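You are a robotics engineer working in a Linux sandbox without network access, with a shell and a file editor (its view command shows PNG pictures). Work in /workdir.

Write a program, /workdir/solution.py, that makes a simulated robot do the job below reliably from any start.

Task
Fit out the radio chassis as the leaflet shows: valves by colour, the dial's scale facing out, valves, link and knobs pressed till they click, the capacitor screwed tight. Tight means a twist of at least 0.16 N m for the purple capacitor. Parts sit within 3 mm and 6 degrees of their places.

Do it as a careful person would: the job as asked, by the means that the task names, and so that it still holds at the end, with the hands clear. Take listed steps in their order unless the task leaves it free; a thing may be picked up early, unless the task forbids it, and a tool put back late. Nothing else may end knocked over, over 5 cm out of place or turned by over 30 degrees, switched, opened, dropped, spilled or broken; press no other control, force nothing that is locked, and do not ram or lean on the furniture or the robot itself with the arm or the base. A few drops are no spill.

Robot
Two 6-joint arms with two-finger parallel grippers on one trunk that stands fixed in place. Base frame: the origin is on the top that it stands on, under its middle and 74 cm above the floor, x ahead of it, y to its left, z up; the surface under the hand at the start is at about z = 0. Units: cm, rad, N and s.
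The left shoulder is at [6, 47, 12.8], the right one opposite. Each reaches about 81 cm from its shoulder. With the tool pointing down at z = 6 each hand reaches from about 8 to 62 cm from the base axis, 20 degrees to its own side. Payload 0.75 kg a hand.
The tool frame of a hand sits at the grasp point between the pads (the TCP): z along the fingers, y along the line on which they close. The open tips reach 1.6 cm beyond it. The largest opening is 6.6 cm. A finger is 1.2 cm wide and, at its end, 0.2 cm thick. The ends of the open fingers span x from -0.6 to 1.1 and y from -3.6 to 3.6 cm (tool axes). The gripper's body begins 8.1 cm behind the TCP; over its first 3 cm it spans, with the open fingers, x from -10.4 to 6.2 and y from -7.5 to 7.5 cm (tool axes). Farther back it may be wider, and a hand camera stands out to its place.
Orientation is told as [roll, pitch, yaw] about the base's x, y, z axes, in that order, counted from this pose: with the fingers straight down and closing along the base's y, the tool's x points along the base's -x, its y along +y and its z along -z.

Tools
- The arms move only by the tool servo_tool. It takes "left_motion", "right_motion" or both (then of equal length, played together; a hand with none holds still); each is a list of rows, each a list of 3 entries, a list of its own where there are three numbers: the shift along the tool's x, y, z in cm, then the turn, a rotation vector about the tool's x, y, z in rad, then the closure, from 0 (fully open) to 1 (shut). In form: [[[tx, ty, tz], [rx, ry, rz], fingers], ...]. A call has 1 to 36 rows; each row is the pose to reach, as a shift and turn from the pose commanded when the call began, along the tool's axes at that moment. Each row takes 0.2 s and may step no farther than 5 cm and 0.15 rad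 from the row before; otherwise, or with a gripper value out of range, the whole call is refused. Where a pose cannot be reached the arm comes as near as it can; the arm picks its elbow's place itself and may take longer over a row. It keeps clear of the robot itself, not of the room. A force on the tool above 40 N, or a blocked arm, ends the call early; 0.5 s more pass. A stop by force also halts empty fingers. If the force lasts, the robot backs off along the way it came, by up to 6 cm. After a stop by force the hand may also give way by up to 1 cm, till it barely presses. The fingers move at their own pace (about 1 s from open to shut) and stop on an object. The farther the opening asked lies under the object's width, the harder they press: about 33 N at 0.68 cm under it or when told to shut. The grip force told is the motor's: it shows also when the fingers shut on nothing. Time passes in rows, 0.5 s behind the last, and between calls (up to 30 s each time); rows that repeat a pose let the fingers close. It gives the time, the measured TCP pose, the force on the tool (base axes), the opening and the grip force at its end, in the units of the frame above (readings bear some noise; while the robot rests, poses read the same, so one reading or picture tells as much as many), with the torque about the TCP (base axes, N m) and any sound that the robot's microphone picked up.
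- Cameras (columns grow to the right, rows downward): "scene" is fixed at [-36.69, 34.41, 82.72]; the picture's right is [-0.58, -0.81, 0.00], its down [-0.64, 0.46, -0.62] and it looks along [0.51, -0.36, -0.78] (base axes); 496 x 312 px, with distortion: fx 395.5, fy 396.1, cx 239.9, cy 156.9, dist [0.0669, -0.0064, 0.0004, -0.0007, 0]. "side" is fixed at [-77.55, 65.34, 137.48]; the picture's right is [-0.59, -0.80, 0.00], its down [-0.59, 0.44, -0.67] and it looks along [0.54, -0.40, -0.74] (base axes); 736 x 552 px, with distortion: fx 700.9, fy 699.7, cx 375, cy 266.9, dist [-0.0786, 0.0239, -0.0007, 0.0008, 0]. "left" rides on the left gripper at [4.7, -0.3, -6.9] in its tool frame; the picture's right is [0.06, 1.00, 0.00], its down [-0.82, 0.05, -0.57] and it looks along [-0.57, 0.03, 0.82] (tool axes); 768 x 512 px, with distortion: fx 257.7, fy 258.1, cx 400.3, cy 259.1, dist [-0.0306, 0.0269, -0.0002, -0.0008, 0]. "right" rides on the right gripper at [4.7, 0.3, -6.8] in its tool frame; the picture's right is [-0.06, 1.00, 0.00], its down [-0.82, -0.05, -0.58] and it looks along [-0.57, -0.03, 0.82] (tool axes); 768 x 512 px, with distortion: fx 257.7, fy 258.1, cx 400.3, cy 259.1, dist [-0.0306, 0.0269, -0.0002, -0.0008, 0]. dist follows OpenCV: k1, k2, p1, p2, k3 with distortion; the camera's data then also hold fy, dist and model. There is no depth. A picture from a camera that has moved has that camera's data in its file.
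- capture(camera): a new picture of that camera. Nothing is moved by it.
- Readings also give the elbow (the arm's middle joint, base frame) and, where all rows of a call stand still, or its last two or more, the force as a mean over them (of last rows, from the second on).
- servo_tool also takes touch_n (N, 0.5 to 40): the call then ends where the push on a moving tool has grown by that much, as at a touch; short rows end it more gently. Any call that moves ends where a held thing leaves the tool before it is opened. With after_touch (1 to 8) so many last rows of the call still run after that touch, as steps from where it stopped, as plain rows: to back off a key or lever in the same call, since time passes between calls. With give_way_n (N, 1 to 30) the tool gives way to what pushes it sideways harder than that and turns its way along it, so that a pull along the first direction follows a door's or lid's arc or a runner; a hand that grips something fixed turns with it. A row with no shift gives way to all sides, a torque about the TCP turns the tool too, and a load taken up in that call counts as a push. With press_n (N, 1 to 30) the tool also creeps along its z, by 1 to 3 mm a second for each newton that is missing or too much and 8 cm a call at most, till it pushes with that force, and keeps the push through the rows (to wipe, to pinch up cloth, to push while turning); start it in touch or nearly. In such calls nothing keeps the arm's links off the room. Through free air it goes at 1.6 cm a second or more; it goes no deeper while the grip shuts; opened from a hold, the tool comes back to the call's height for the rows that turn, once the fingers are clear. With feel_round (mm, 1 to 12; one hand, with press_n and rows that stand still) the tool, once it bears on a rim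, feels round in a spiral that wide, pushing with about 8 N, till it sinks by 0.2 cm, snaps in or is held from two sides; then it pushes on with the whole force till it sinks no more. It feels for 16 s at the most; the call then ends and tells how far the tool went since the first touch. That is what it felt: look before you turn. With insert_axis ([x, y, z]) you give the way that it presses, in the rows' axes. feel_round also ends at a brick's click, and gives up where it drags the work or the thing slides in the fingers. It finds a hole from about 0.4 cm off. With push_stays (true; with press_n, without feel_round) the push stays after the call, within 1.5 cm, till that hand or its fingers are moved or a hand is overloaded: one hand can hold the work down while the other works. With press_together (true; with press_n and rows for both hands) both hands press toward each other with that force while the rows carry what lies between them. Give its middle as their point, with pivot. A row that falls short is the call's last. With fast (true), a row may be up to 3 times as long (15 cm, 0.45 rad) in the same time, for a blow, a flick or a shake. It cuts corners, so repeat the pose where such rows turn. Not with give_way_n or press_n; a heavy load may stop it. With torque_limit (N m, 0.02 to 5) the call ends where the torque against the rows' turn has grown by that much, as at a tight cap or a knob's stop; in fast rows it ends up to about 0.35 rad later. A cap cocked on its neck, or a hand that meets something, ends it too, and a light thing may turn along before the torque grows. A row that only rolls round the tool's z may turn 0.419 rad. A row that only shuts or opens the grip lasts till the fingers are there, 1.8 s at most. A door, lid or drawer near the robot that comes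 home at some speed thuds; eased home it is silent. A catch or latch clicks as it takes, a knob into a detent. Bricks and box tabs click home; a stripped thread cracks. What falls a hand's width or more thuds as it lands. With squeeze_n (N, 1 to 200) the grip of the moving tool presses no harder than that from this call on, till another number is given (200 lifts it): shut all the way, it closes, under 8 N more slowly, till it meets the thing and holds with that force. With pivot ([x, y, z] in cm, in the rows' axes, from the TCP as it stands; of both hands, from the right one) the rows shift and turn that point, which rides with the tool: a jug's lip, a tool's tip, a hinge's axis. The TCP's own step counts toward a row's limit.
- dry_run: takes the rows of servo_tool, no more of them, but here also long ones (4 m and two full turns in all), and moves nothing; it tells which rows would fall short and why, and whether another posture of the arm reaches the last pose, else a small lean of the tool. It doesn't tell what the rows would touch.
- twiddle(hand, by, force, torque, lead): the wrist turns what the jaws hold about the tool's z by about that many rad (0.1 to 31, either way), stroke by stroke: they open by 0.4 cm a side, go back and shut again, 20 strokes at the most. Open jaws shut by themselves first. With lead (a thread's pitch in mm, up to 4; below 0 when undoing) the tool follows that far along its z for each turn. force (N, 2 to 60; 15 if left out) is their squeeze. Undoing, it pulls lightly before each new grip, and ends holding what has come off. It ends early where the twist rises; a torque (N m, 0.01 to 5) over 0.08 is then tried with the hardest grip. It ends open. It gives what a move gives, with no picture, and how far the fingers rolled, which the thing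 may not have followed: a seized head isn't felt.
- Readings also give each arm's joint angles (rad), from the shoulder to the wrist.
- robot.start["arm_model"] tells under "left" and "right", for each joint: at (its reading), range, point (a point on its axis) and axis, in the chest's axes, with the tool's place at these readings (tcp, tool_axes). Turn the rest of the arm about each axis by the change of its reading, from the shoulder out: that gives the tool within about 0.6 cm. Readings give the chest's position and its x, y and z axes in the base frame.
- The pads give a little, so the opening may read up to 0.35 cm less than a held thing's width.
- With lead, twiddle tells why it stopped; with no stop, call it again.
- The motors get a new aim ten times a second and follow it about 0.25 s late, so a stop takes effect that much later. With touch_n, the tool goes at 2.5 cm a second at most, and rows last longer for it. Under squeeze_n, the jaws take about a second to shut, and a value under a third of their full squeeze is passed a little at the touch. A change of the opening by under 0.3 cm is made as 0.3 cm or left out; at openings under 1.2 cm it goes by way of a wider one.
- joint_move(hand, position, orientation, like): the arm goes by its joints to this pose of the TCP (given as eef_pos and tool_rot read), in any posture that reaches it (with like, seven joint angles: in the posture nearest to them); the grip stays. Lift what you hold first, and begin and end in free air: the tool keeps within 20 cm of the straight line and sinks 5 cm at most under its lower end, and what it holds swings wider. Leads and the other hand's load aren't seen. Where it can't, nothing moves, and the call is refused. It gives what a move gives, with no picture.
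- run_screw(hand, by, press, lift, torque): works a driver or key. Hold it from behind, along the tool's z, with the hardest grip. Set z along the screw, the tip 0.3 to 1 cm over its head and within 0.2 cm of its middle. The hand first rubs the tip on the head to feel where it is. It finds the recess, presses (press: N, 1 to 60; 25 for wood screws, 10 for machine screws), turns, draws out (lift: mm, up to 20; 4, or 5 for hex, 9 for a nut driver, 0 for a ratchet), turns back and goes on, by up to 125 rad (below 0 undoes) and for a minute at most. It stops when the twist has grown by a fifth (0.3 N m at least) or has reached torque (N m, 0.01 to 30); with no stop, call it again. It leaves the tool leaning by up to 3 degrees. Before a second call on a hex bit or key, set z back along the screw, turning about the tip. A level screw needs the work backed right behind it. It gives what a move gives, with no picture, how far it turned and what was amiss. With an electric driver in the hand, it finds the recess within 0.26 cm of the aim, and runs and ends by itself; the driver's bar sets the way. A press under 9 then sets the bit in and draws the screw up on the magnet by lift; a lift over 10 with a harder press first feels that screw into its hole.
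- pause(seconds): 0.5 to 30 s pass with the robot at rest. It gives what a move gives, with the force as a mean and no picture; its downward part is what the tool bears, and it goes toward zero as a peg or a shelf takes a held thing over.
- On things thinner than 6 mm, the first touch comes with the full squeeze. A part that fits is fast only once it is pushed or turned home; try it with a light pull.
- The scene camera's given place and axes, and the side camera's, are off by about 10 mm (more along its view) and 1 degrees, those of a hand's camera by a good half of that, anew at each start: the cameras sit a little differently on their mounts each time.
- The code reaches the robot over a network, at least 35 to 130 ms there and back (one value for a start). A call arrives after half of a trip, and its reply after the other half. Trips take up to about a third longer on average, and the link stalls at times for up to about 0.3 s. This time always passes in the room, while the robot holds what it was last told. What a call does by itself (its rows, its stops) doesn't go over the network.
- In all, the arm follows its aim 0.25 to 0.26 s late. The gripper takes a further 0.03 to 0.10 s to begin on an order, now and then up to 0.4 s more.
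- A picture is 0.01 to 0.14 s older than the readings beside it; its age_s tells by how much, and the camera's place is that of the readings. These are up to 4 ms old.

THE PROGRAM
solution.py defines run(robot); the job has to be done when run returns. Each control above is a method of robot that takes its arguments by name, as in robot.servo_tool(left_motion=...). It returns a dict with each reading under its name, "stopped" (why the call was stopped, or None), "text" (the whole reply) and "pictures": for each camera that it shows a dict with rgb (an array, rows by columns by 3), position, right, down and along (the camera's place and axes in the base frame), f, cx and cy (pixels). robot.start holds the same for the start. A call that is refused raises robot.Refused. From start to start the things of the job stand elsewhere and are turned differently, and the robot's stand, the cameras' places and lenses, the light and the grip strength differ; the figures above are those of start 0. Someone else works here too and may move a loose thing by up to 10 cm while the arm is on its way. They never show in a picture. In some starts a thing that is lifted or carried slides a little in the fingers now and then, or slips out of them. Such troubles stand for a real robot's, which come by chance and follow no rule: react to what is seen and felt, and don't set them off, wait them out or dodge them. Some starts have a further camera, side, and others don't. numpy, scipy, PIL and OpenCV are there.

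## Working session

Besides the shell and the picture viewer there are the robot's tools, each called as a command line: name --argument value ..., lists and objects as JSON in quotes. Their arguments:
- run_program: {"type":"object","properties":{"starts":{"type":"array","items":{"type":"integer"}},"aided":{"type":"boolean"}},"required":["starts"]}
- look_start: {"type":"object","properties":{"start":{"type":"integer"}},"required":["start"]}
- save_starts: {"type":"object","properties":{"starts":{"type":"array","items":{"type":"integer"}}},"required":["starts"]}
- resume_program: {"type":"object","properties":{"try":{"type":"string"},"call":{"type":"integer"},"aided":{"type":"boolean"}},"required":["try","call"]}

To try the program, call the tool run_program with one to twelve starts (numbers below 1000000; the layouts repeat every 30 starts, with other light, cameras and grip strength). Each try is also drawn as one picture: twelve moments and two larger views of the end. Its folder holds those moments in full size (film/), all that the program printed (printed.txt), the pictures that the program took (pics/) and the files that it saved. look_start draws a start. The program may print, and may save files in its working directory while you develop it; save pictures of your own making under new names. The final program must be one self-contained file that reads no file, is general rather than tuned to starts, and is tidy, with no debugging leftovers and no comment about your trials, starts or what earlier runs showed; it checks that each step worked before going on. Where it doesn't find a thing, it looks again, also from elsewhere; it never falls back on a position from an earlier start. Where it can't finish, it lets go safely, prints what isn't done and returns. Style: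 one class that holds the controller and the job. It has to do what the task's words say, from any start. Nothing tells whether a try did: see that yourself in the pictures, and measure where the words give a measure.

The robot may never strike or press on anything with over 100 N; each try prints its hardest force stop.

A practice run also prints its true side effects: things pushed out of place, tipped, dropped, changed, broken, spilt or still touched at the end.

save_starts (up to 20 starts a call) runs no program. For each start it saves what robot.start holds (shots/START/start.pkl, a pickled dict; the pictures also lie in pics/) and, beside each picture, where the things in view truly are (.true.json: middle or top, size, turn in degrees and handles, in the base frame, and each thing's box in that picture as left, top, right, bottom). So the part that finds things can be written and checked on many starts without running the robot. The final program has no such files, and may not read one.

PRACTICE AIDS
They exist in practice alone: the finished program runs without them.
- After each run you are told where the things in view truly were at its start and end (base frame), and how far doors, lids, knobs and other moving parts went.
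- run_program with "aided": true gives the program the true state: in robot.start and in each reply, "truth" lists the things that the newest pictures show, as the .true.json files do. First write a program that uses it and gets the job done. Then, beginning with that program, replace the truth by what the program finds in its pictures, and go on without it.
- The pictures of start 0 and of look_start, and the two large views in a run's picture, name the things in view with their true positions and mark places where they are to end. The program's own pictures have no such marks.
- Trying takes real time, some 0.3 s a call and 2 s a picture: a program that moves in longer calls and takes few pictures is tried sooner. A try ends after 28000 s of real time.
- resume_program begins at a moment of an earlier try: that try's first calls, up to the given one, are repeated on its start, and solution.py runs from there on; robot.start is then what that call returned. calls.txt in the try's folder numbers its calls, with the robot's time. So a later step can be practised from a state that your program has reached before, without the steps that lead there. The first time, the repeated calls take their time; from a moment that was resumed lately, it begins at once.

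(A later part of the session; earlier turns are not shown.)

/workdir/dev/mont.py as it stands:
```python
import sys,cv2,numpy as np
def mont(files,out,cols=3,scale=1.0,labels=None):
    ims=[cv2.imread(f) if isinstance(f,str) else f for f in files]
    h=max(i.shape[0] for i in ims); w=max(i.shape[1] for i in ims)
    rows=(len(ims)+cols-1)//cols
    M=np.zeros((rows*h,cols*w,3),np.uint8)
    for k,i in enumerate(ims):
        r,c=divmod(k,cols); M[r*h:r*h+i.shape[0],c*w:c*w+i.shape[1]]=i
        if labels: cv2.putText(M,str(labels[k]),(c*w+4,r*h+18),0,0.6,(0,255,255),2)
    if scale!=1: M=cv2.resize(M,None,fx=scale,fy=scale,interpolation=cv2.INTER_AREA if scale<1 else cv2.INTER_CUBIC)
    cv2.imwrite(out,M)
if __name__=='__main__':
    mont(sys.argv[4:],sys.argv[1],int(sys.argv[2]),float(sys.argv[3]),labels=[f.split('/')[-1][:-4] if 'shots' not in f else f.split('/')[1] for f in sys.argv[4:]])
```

View /workdir/v/a.png

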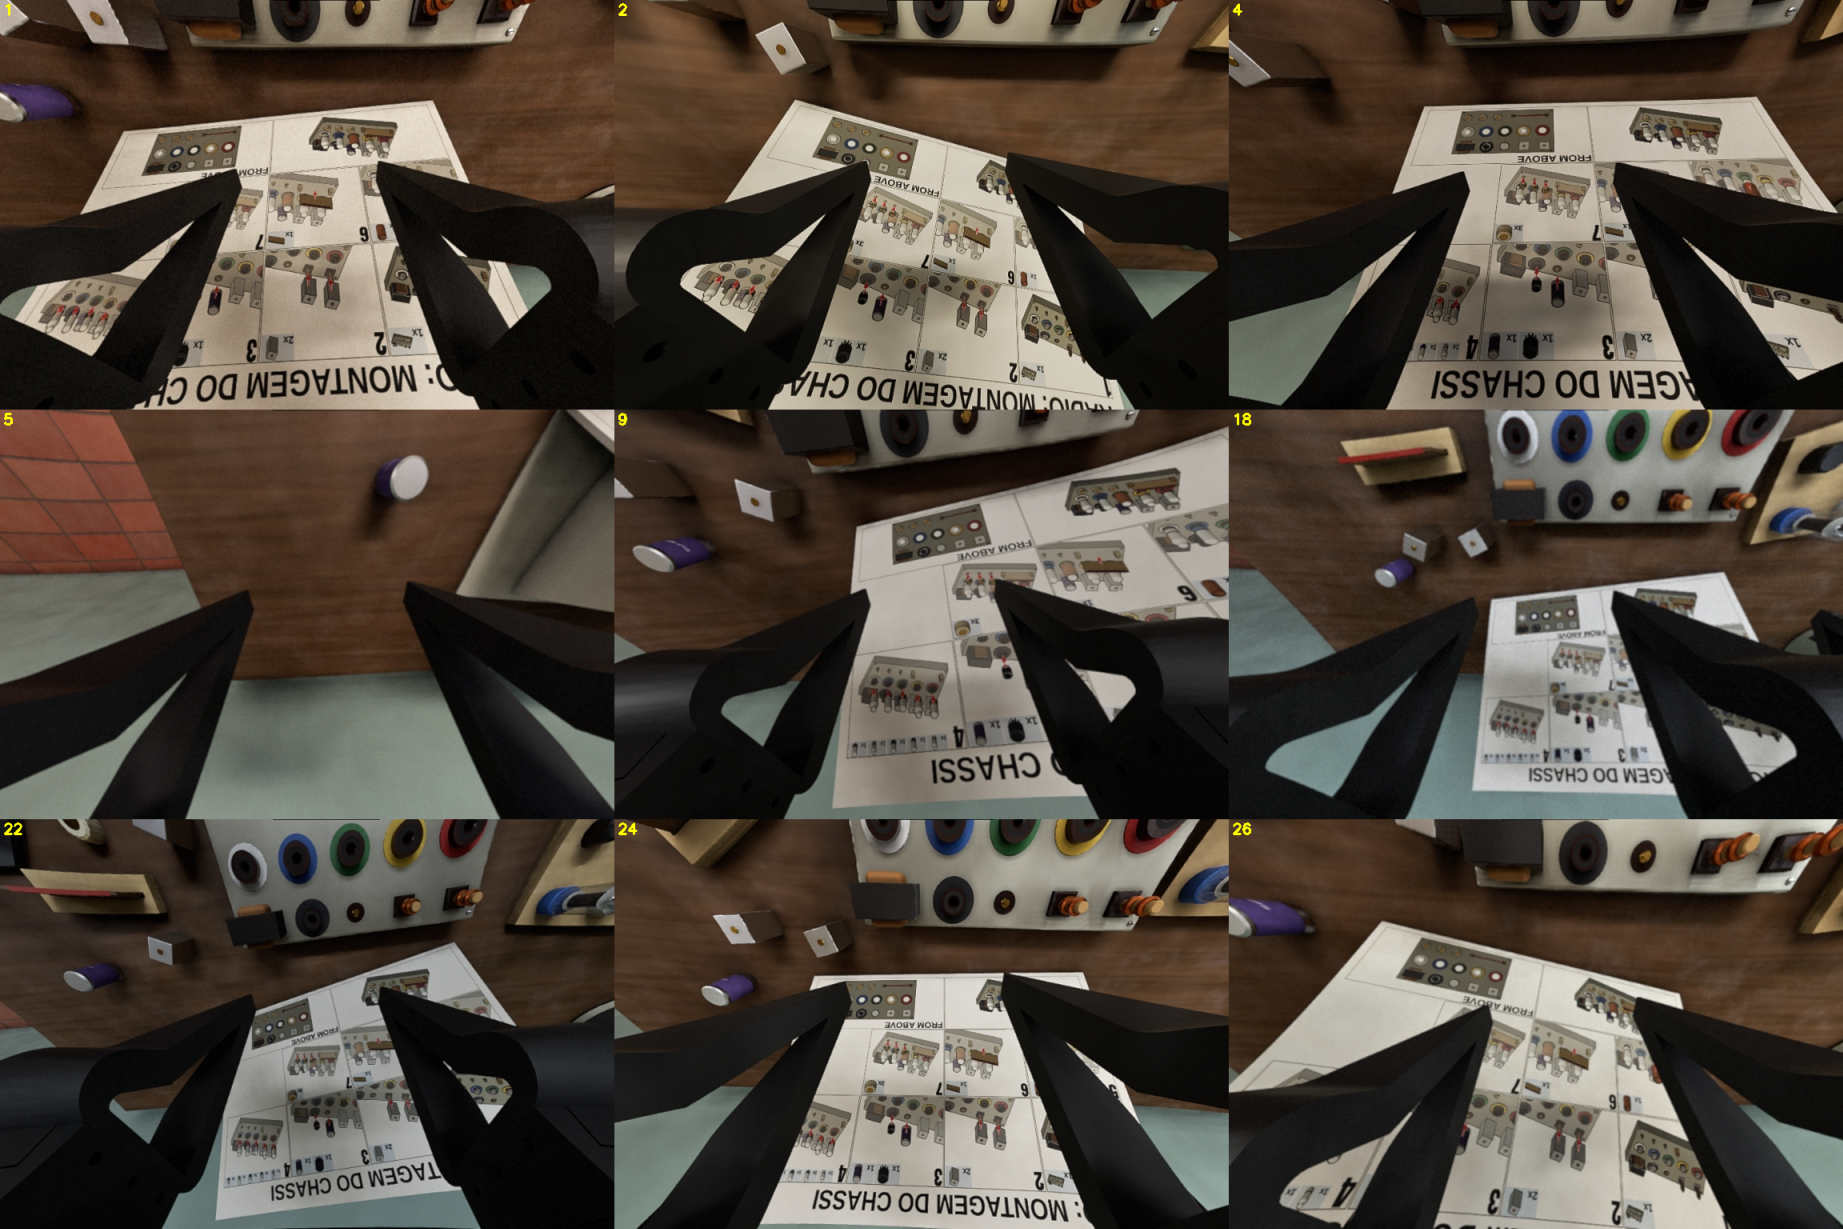

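```bash
cd /workdir; cat > solution.py <<'E'
import numpy as np, os, sys, time
from scipy.spatial.transform import Rotation as Rot
R0=np.diag([-1.,1,-1])
def Rof(rpy): return Rot.from_euler('xyz',rpy).as_matrix()@R0
def run(robot):
    print([a for a in dir(robot) if not a.startswith('_')])
    print(os.getcwd(), os.listdir('.'), os.path.exists('/workdir/dev'), os.cpu_count())
    last=robot.start
    print(list(last))
    print(last.get('truth'))
    def go(hand,p,rpy,g=0):
        nonlocal last
        P=np.array(last[hand+'_eef_pos']);R=Rof(last[hand+'_tool_rot'])
        d=R.T@(np.array(p)-P); w=Rot.from_matrix(R.T@Rof(rpy)).as_rotvec()
        n=int(max(np.linalg.norm(d)/3,np.linalg.norm(w)/0.12))+1
        rows=[[list(d*(i+1)/n),list(w*(i+1)/n),g] for i in range(n)]
        t=time.time()
        last=robot.servo_tool(**{hand+'_motion':rows})
        print('--',p,rpy,round(time.time()-t,2),list(last['pictures']))
        print(last['text'])
    go('right',[22,-2,22],[0,-0.6,0])
    print({k:v for k,v in last.items() if k not in('pictures','text')})
    t=time.time(); r=robot.capture(camera='right'); print(time.time()-t, r['text'], list(r))
    go('right',[33,-9,20],[0,-0.3,0.2]);robot.capture(camera='right')
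    go('right',[30,-2,22],[0,0.,0.]);robot.capture(camera='right')
    go('right',[20,-8,20],[0,0.3,0.]);robot.capture(camera='right')
    go('right',[16,-8,14],[0,0.,0.]);robot.capture(camera='right')
    go('right',[16,-25,14],[0,0.,0.]);robot.capture(camera='right')
    go('left',[22,26,18],[0,0.,0.]);robot.capture(camera='left')
    go('left',[16,8,14],[0,0.,0.]);robot.capture(camera='left')
E
```

```text
(no output)
```

run_program --starts '[0]' --aided true

```text
start 0: the program ran to its end; ended at 15 s after 16 calls; force stops 0; side effects: none; picture: runs/004_start0/film.png
truly, at the start (base frame, cm): copper valve shield middle [3.0, 23.7, 3.3], turned -117.0 degrees; square coil can middle [31.8, -20.0, 2.9], turned -96.0 degrees; square coil can middle [24.5, -24.5, 2.9], turned -68.0 degrees; tuning dial plate middle [16.6, -32.8, 3.4], turned -101.0 degrees; red radio valve middle [22.4, 27.7, 4.8], turned -94.0 degrees; yellow radio valve middle [29.0, 33.4, 5.4], turned -94.0 degrees; green radio valve middle [22.9, 33.8, 4.5], turned -94.0 degrees; blue radio valve middle [28.2, 21.1, 5.2], turned -94.0 degrees; white radio valve middle [28.6, 27.2, 5.8], turned -94.0 degrees; voltage link middle [22.0, 21.5, 2.5], turned -94.0 degrees; purple capacitor middle [34.2, -30.1, 3.0], turned -115.0 degrees; radio knob middle [8.7, -22.3, 1.0], turned -96.0 degrees; radio knob middle [16.9, -20.2, 1.0], turned -98.0 degrees; radio knob middle [5.0, -30.0, 1.0], turned -110.0 degrees; radio chassis middle [19.0, 0.0, 4.6], turned -90.0 degrees; radio leaflet middle [49.4, 0.7, 13.3], turned -77.0 degrees
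truly, at the end (base frame, cm): copper valve shield middle [3.0, 23.7, 3.3], turned -117.0 degrees; square coil can middle [31.8, -20.0, 2.9], turned -96.0 degrees; square coil can middle [24.5, -24.5, 2.9], turned -68.0 degrees; tuning dial plate middle [16.6, -32.8, 3.4], turned -101.0 degrees; red radio valve middle [22.4, 27.7, 4.8], turned -94.0 degrees; yellow radio valve middle [29.0, 33.4, 5.4], turned -94.0 degrees; green radio valve middle [22.9, 33.8, 4.5], turned -94.0 degrees; blue radio valve middle [28.2, 21.1, 5.2], turned -94.0 degrees; white radio valve middle [28.6, 27.2, 5.8], turned -94.0 degrees; voltage link middle [22.0, 21.5, 2.5], turned -94.0 degrees; purple capacitor middle [34.2, -30.1, 3.0], turned -115.0 degrees; radio knob middle [8.7, -22.3, 1.0], turned -96.0 degrees; radio knob middle [16.9, -20.2, 1.0], turned -98.0 degrees; radio knob middle [5.0, -30.0, 1.0], turned -110.0 degrees; radio chassis middle [19.0, 0.0, 4.6], turned -90.0 degrees; dial block middle [16.6, -32.8, 1.0], turned -101.0 degrees
.745, -4.363]
chest position: [-0.0, 0.01, 12.81]
chest axes: [[1.0, 0.0, 0.0], [0.0, 1.0, 0.0], [0.0, 0.0, 1.0]]
-- [16, -25, 14] [0, 0.0, 0.0] 0.87 []
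time: 10.0
left_eef_pos: [39.09, 31.37, 25.42]
left_tool_rot: [0.005, 0.014, 0.0]
left_contact_force: [0.0, -0.1, 0.0]
left_moment: [0.01, 0.0, 0.03]
left_finger_gap: 6.61
left_grasp_force: 0.0
left_joint angles: [0.442, 0.035, 0.0, 1.442, 0.002, 1.681, 0.44]
left_elbow: [12.3, 43.99, 42.58]
right_eef_pos: [15.87, -24.77, 14.31]
right_tool_rot: [0.019, -0.011, -0.01]
right_contact_force: [1.2, 2.8, 0.6]
right_moment: [0.13, -0.06, 0.0]
right_finger_gap: 6.61
right_grasp_force: 0.0
right_joint angles: [1.154, -0.354, 0.0, 2.22, -0.002, 1.255, 1.162]
right_elbow: [4.02, -51.4, 43.0]
right joints allow a turn about the tool's z of: [1.745, -4.189]
chest position: [-0.0, 0.01, 12.81]
chest axes: [[1.0, 0.0, 0.0], [0.0, 1.0, 0.0], [0.0, 0.0, 1.0]]
-- [22, 26, 18] [0, 0.0, 0.0] 1.09 []
time: 12.2
left_eef_pos: [22.19, 25.99, 17.96]
left_tool_rot: [0.007, -0.002, -0.002]
left_contact_force: [1.8, -2.8, 0.8]
left_moment: [0.06, 0.11, 0.02]
left_finger_gap: 6.61
left_grasp_force: 0.1
left_joint angles: [0.92, -0.291, 0.0, 2.04, -0.005, 1.398, 0.918]
left_elbow: [4.19, 49.3, 43.2]
right_eef_pos: [15.82, -24.94, 14.26]
right_tool_rot: [0.017, -0.009, -0.01]
right_contact_force: [1.3, 4.0, 1.1]
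right_moment: [0.11, -0.02, -0.01]
right_finger_gap: 6.61
right_grasp_force: 0.1
right_joint angles: [1.154, -0.358, 0.0, 2.225, -0.002, 1.255, 1.162]
right_elbow: [3.99, -51.49, 43.0]
left joints allow a turn about the tool's z of: [3.84, -2.094]
chest position: [-0.0, 0.01, 12.81]
chest axes: [[1.0, 0.0, 0.0], [0.0, 1.0, 0.0], [0.0, 0.0, 1.0]]
-- [16, 8, 14] [0, 0.0, 0.0] 0.99 []
time: 14.4
left_eef_pos: [16.09, 8.31, 13.85]
left_tool_rot: [0.007, -0.009, 0.0]
left_contact_force: [-1.4, 4.9, -1.3]
left_moment: [-0.08, -0.04, -0.03]
left_finger_gap: 6.61
left_grasp_force: 0.1
left_joint angles: [1.321, 0.173, 0.0, 1.651, -0.01, 1.323, 1.323]
left_elbow: [8.7, 36.31, 41.31]
right_eef_pos: [15.81, -24.98, 14.24]
right_tool_rot: [0.016, -0.009, -0.01]
right_contact_force: [1.0, 3.0, 0.0]
right_moment: [0.12, -0.02, 0.02]
right_finger_gap: 6.61
right_grasp_force: 0.0
right_joint angles: [1.154, -0.358, 0.0, 2.227, -0.002, 1.255, 1.162]
right_elbow: [3.99, -51.49, 43.0]
left joints allow a turn about the tool's z of: [4.363, -1.745]
chest position: [-0.0, 0.01, 12.81]
chest axes: [[1.0, 0.0, 0.0], [0.0, 1.0, 0.0], [0.0, 0.0, 1.0]]
```

```bash
cd /workdir; ls runs/004_start0 runs/004_start0/pics; head -c 4500 runs/004_start0/printed.txt | cut -c1-900; cat runs/004_start0/calls.txt | cut -c1-200
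```

```text
runs/004_start0:
calls.txt
film
film.png
pics
printed.txt
solution.py

runs/004_start0/pics:
000_left.json
000_left.png
000_right.json
000_right.png
000_scene.json
000_scene.png
000_side.json
000_side.png
002_right.json
002_right.png
004_right.json
004_right.png
007_right.json
007_right.png
009_right.json
009_right.png
011_right.json
011_right.png
013_right.json
013_right.png
016_left.json
016_left.png
018_left.json
018_left.png
['Refused', 'start']
/workdir/runs/004_start0 ['.link', 'solution.py', 'printed.txt', 'pics'] True 2
['stopped', 'text', 'time', 'left_eef_pos', 'left_tool_rot', 'left_contact_force', 'left_moment', 'left_finger_gap', 'left_grasp_force', 'left_joint angles', 'left_elbow', 'right_eef_pos', 'right_tool_rot', 'right_contact_force', 'right_moment', 'right_finger_gap', 'right_grasp_force', 'right_joint angles', 'right_elbow', 'chest position', 'chest axes', 'truth', 'pictures', 'arm_model']
[{'name': 'copper valve shield', 'centre': [3.0, 23.7, 3.3], 'size': [3.8, 3.8, 6.6], 'yaw': -117.0, 'tilt': 0, 'foot_top_z': [0.0, 6.6]}, {'name': 'square coil can', 'centre': [31.8, -20.0, 2.9], 'size': [3.1, 3.1, 5.8], 'yaw': -96.0, 'tilt': 0, 'foot_top_z': [0.0, 5.8]}, {'name': 'square coil can', 'centre': [24.5, -24.5, 2.9], 'size': [3.1, 3.1, 5.8], 'yaw': -68.0, 'tilt': 0, 'foot_top_z': [0.0, 5.8]}, {'name': 'tuning dial plate', 'centre': [16.6, -32.8, 3.4], 'size': [12.0, 0.4, 5.5], 'yaw': -101.0, 'tilt': 0, 'foot_top_z': [0.6, 6.1]}, {'name': 'red radio valve', 'centre': [22.4, 27.7, 4.8], 'size': [3.0, 3.0, 8.0], 'yaw': -94.0, 'tilt': 0, 'foot_top_z': [0.9, 8.8]}, {'name': 'yellow radio valve', 'centre': [29.0, 33.4, 5.4], 'size': [3.4, 3.4, 9.2], 'yaw': -94.0, 'tilt': 0, 'foot_top_z': [0.9, 10.0]}, {'name': 'green radio valve', 'centre': [22.9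, 33.8, 4.5], 'size': [3.0, 3.0, 7.
-- [22, -2, 22] [0, -0.6, 0] 0.91 []
time: 1.8
left_eef_pos: [39.09, 31.36, 25.43]
left_tool_rot: [0.005, 0.012, 0.0]
left_contact_force: [0.6, -0.6, 0.5]
left_moment: [0.05, -0.03, 0.04]
left_finger_gap: 6.61
left_grasp_force: 0.0
left_joint angles: [0.442, 0.035, 0.0, 1.442, 0.0, 1.681, 0.44]
left_elbow: [12.3, 43.99, 42.58]
right_eef_pos: [21.74, -1.72, 21.33]
right_tool_rot: [-0.018, -0.595, 0.012]
right_contact_force: [0.2, 8.1, 2.0]
right_moment: [-0.12, 0.04, -0.09]
right_finger_gap: 6.61
right_grasp_force: 0.1
right_joint angles: [1.471, 0.344, 0.0, 1.265, -0.593, 1.494, 1.499]
right_elbow: [7.63, -31.3, 39.0]
right joints allow a turn about the tool's z of: [1.396, -4.538]
chest position: [-0.0, 0.01, 12.81]
chest axes: [[1.0, 0.0, 0.0], [0.0, 1.0, 0.0], [0.0, 0.0, 1.0]]
{'stopped': None, 'time': 1.8, 'left_eef_pos': [39.09, 31.36, 25.43], 'left_tool_rot': [0.005, 0.012, 0.0], 'left_contact_force': [0.6, -0.6, 0.5], 'left_moment': [0.05, -0.03, 0.04], 'left_finger_gap': 6.61, 'left_grasp_force': 0.0, 'left_joint angles': [0.442, 0.035, 0.0, 1.442, 0.0, 1.681, 0.44], 'left_elbow': [12.3, 43.99, 42.58], 'right_eef_pos': [21.74, -1.72, 21.33], 'right_tool_rot': [-0.018, -0.595, 0.012], 'right_contact_force': [0.2, 8.1, 2.0], 'right_moment': [-0.12, 0.04, -0.09], 'right_finger_gap': 6.61, 'right_grasp_force': 0.1, 'right_joint angles': [1.471, 0.344, 0.0, 1.265, -0.593, 1.494, 1.499], 'right_elbow': [7.63, -31.3, 39.0], "right joints allow a turn about the tool's z of": [1.396, -4.538], 'chest position': [-0.0, 0.01, 12.81], 'chest axes': [[1.0, 0.0, 0.0], [0.0, 1.0, 0.0], [0.0, 0.0, 1.0]], 'truth': [{'name': 'copper valve shield', 'centre': [3.0, 23.7, 3.3]
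1 1.8 s servo_tool
2 2.0 s capture
3 3.6 s servo_tool
4 3.8 s capture
5 5.0 s servo_tool
6 5.2 s capture
7 6.6 s servo_tool
8 6.8 s capture
9 8.0 s servo_tool
10 8.2 s capture
11 10.0 s servo_tool
12 10.2 s capture
13 12.2 s servo_tool
14 12.3 s capture
15 14.4 s servo_tool
16 14.5 s capture
```

View /workdir/runs/004_start0/film.png

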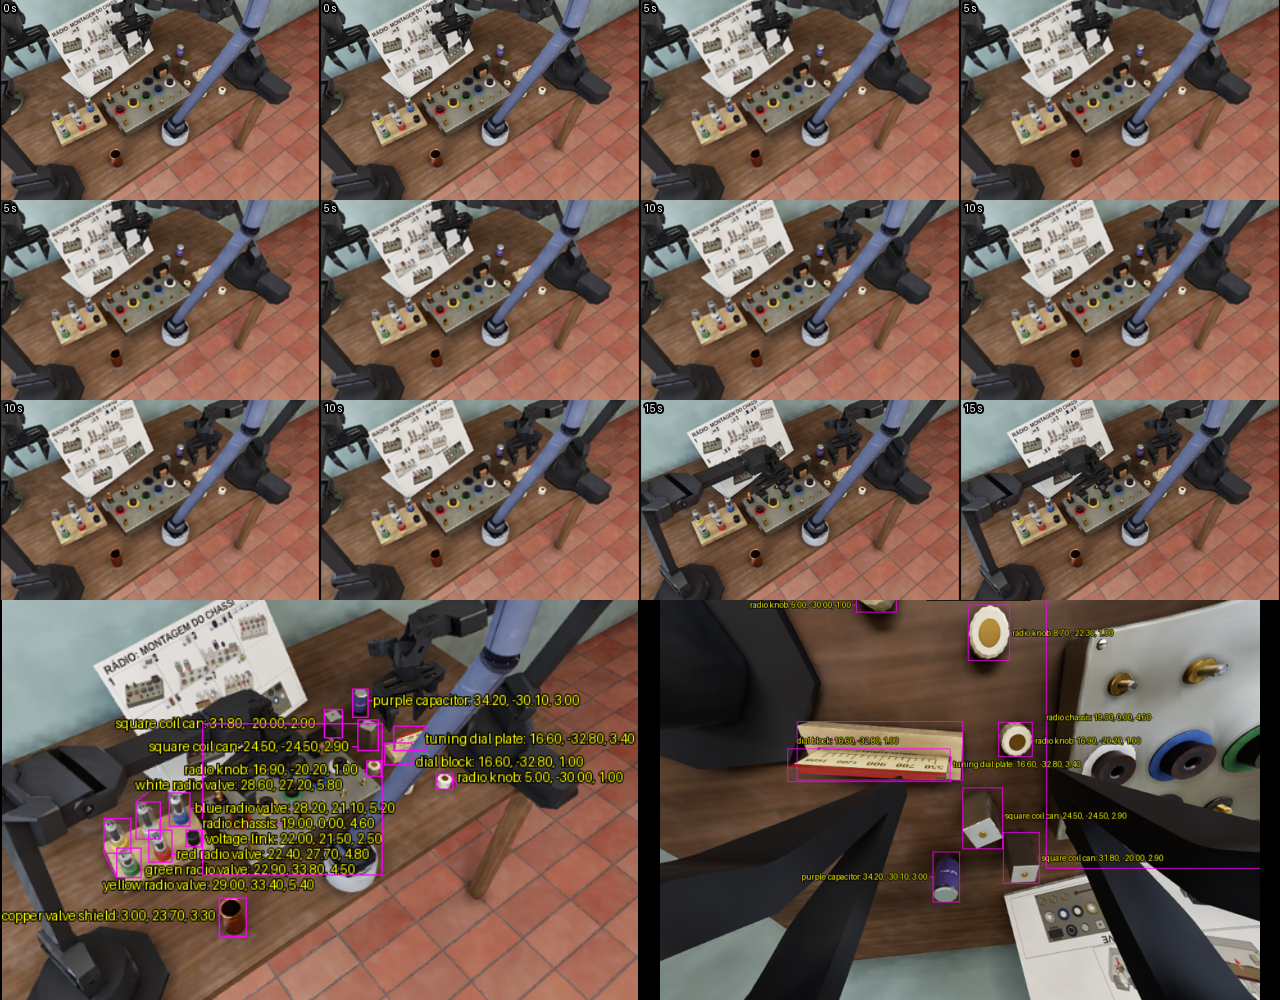

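```bash
cd /workdir; python3 - <<'E'
import cv2,sys
sys.path.insert(0,'dev')
from mont import mont
d='runs/004_start0/pics/'
r=lambda n: cv2.rotate(cv2.imread(d+n+'.png'),cv2.ROTATE_180)
mont([r('002_right'),r('004_right'),r('007_right'),r('009_right')],'v/a.png',2,1.25)
mont([r('011_right'),r('013_right'),r('016_left'),r('018_left')],'v/b.png',2,1.25)
E
```

```text
(no output)
```

View /workdir/v/a.png

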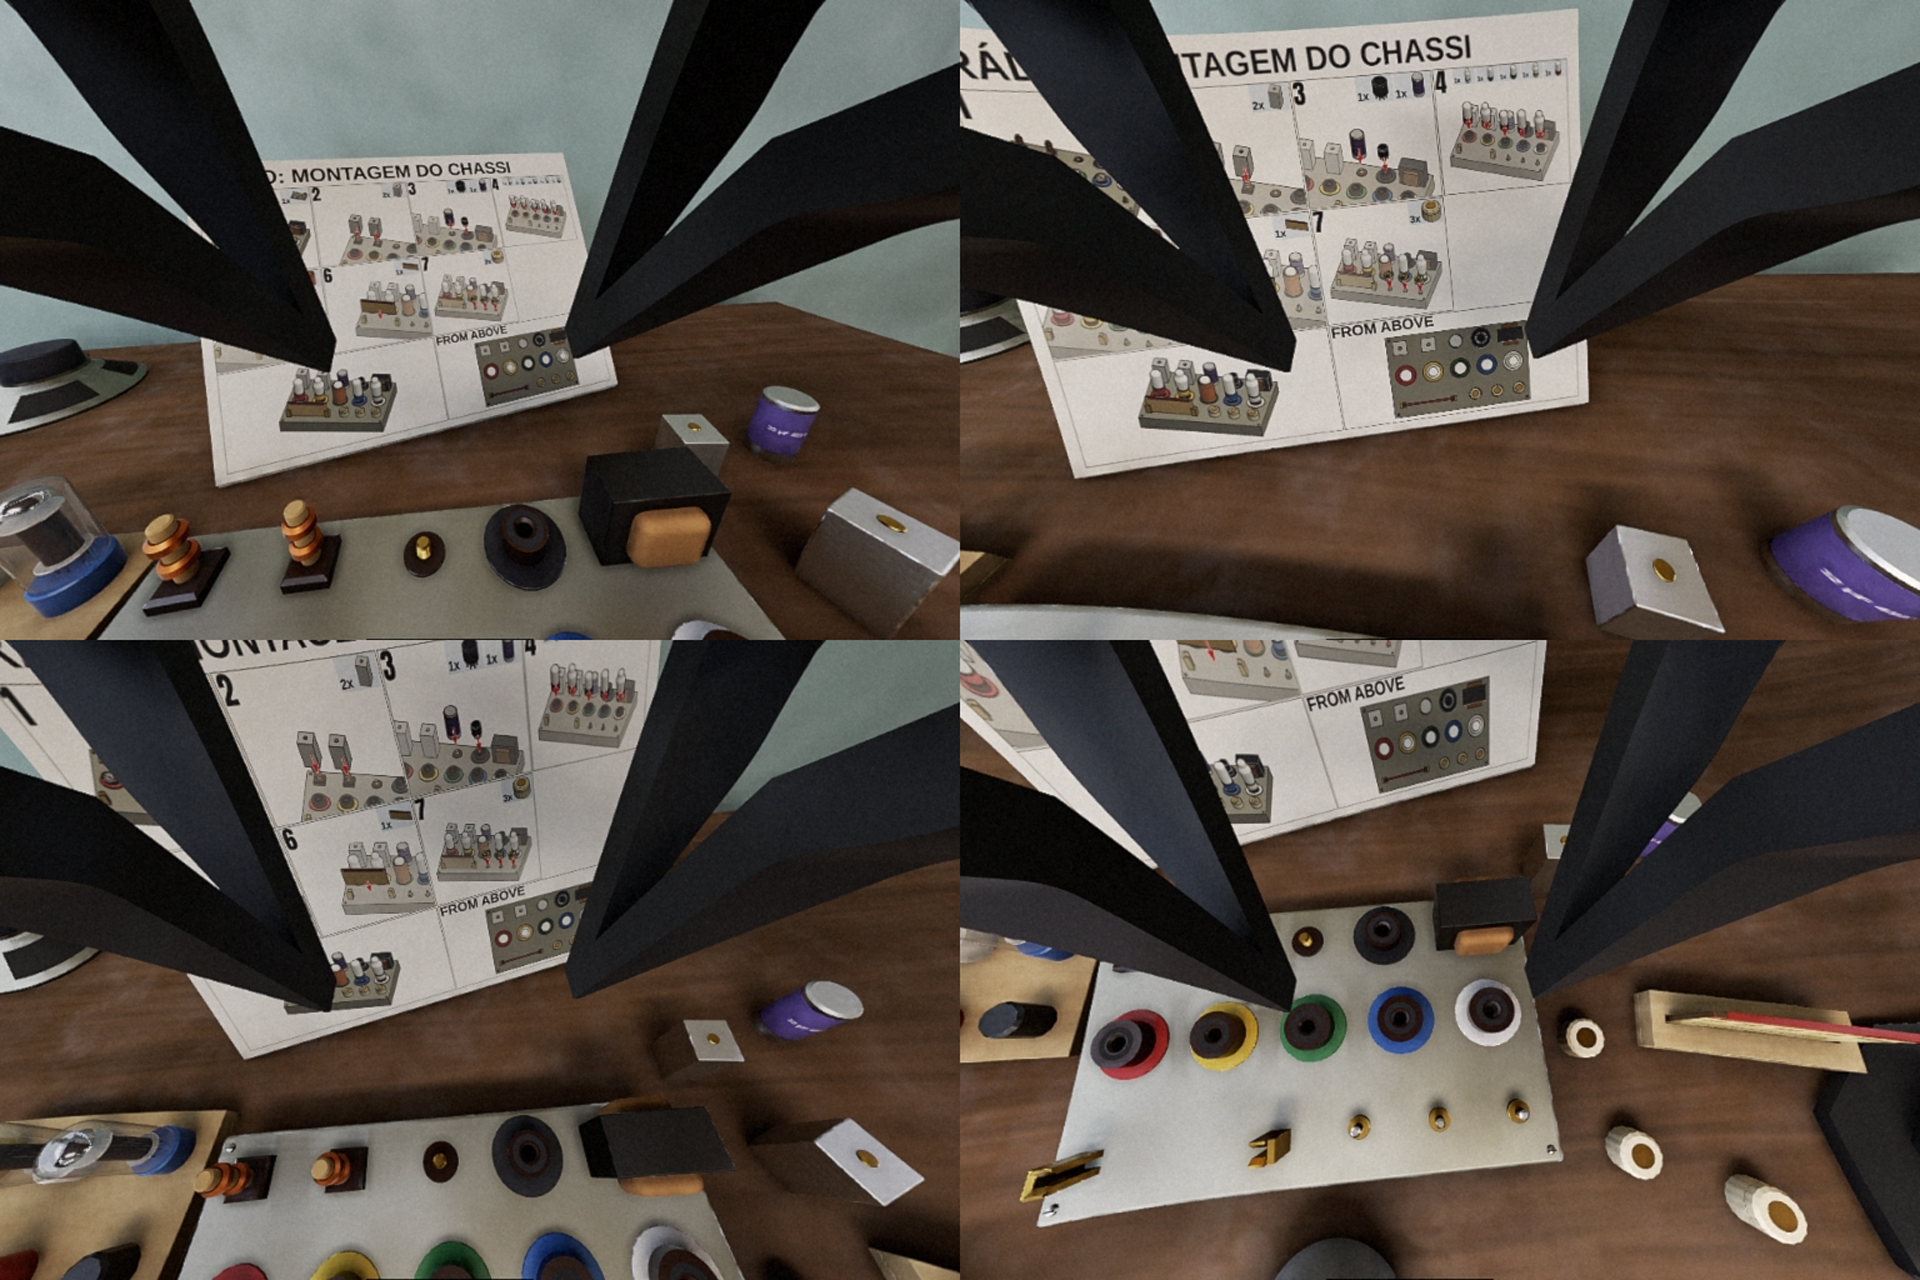

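View /workdir/v/b.png

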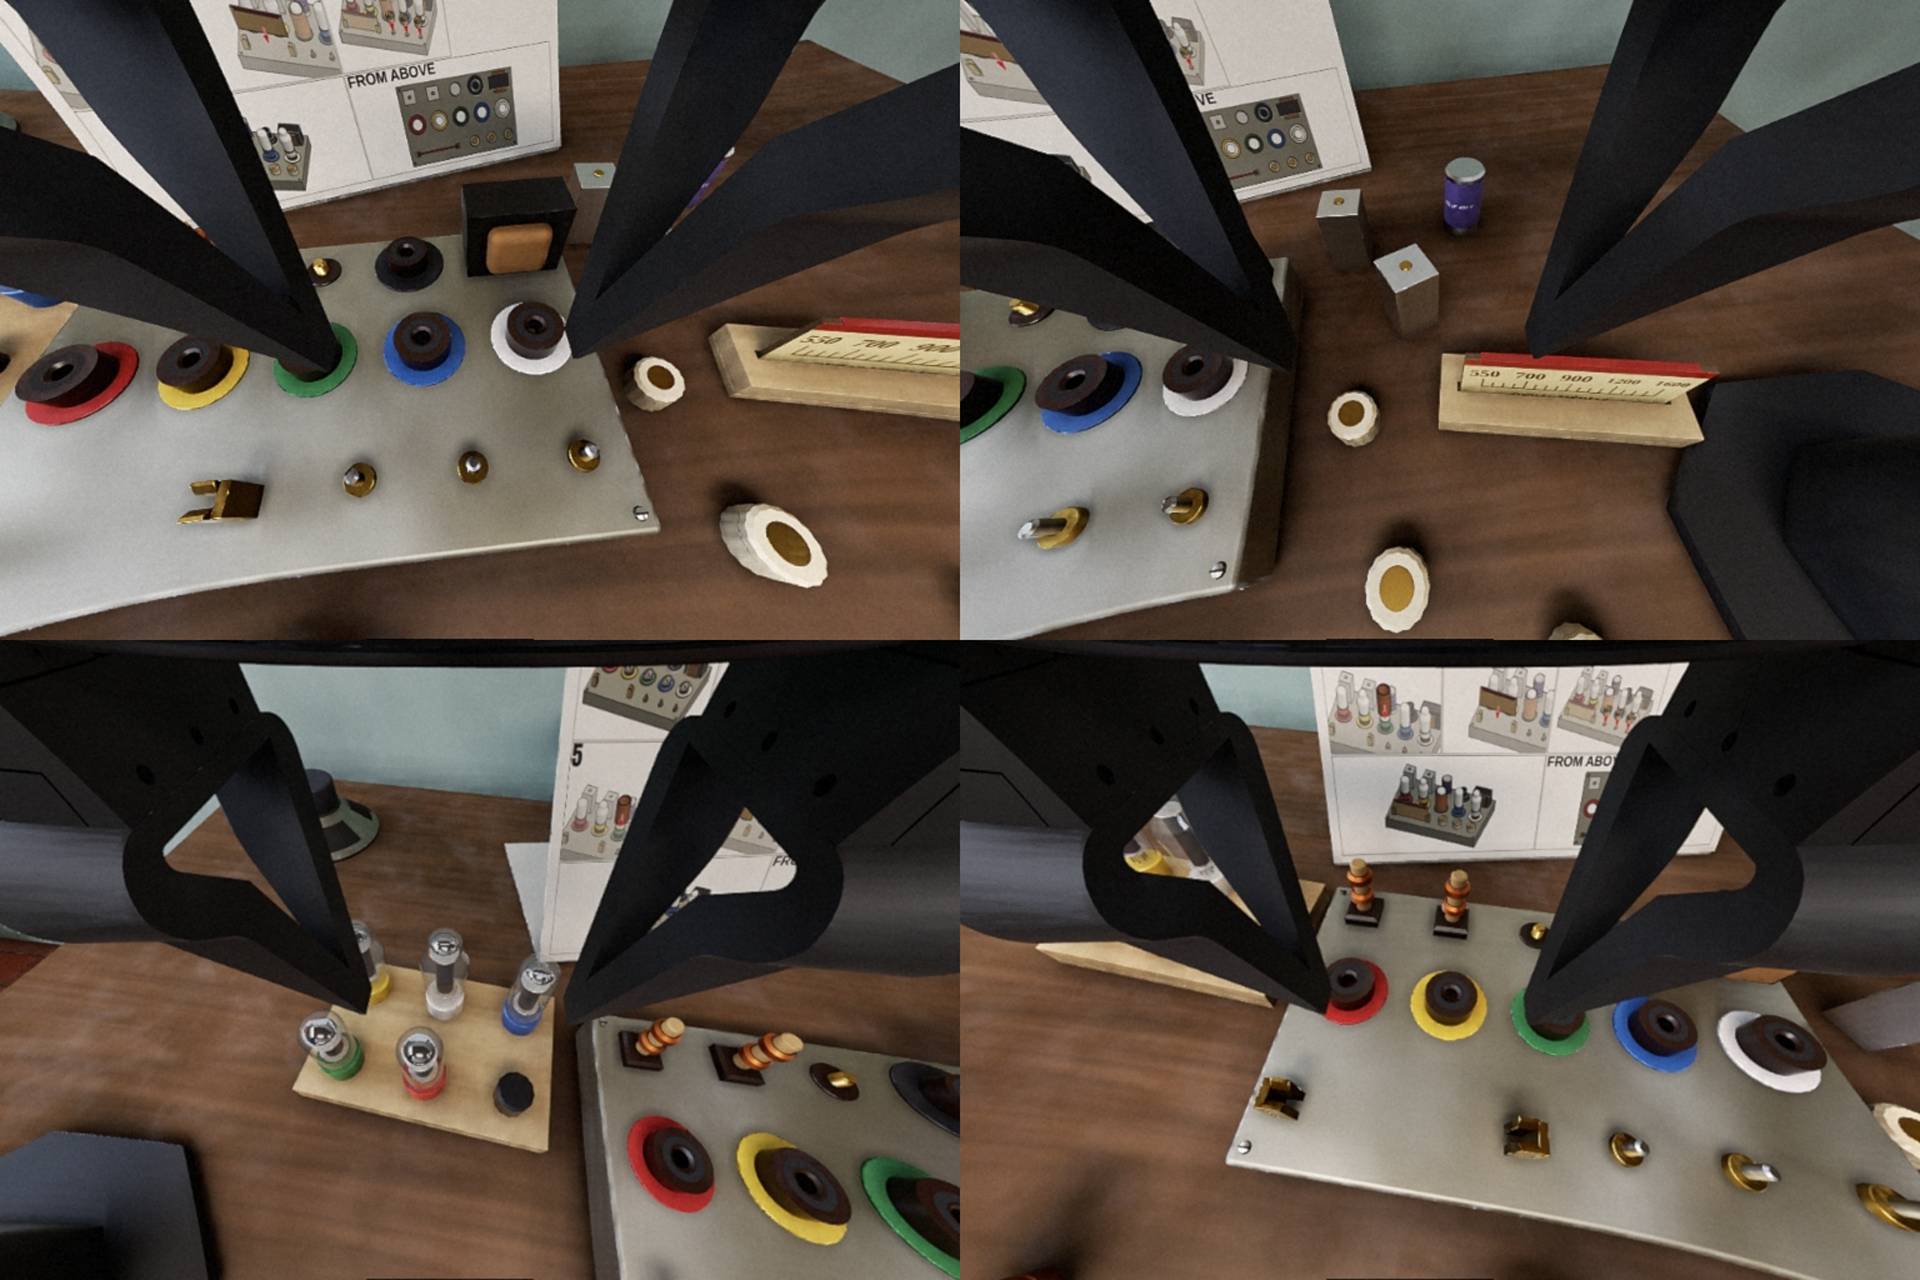

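```bash
cd /workdir; cat > dev/h.py <<'E'
"""experiment harness"""
import numpy as np, json, time, pickle, cv2
from scipy.spatial.transform import Rotation as Rot
R0=np.diag([-1.,1,-1])
def Rof(rpy): return Rot.from_euler('xyz',rpy).as_matrix()@R0
def Rypr(yaw,pitch=0,roll=0): return Rot.from_euler('ZYX',[yaw,pitch,roll]).as_matrix()@R0
class H:
    def __init__(s,robot):
        s.r=robot; s.last=robot.start; s.log=[]; s.g={'left':0,'right':0}; s.n=0
        s.rec('start',{},robot.start)
    def rec(s,name,kw,rep):
        e={k:v for k,v in rep.items() if k!='pictures'}
        e['pictures']={c:{**p,'rgb':cv2.imencode('.png',p['rgb'][...,::-1])[1]} for c,p in rep.get('pictures',{}).items()}
        e['call']=name; e['kw']=kw
        with open('log.pkl','ab') as f: pickle.dump(e,f)
    def call(s,name,**kw):
        rep=getattr(s.r,name)(**kw); s.rec(name,kw,rep); s.n+=1
        if 'left_eef_pos' in rep: s.last=rep
        return rep
    def pose(s,h): return np.array(s.last[h+'_eef_pos']),Rof(s.last[h+'_tool_rot'])
    def go(s,h,p,R,g=None,step=3,hold=0,**kw):
        if g is None: g=s.g[h]
        s.g[h]=g
        P,Q=s.pose(h)
        d=Q.T@(np.array(p)-P); w=Rot.from_matrix(Q.T@R).as_rotvec()
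        n=int(max(np.linalg.norm(d)/step,np.linalg.norm(w)/0.13))+1
        rows=[[list(d*(i+1)/n),list(w*(i+1)/n),g] for i in range(n)]
        rows+=[rows[-1]]*hold
        rep=s.call('servo_tool',**{h+'_motion':rows},**kw)
        if rep['stopped']: print('STOPPED',rep['stopped'])
        return rep
    def cap(s,c): return s.call('capture',camera=c)
def load(run):
    out=[]
    with open(run+'/log.pkl','rb') as f:
        while True:
            try: out.append(pickle.load(f))
            except EOFError: return out
def img(p): return cv2.imdecode(p['rgb'],1)
E
cat > solution.py <<'E'
import sys; sys.path.insert(0,'/workdir/dev')
from h import *
def run(robot):
    h=H(robot); t0=time.time()
    rng=np.random.default_rng(1)
    h.go('left',[22,36,26],Rypr(0))
    for hand,sg in (('right',-1),('left',1)):
        for k in range(26):
            p=[rng.uniform(15,24),sg*rng.uniform(-6,22),rng.uniform(16,24)]
            yaw=rng.uniform(-1.5,1.5) if k%2 else rng.uniform(-.4,.4)
            R=Rypr(yaw,rng.uniform(-.1,.35),rng.uniform(-.2,.2))
            try:
                rep=h.go(hand,p,R,hold=1)
                extra=[l for l in rep['text'].split('\n') if not l.startswith(('left','right','chest','time'))]
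                print(hand,np.round(p,1),round(yaw,2),np.round(h.pose(hand)[0]-p,2),extra)
                h.cap(hand)
            except robot.Refused as e: print('refused',e)
        h.go(hand,[22,sg*36,26],Rypr(0))
    print(time.time()-t0)
E
```

```text
(no output)
```

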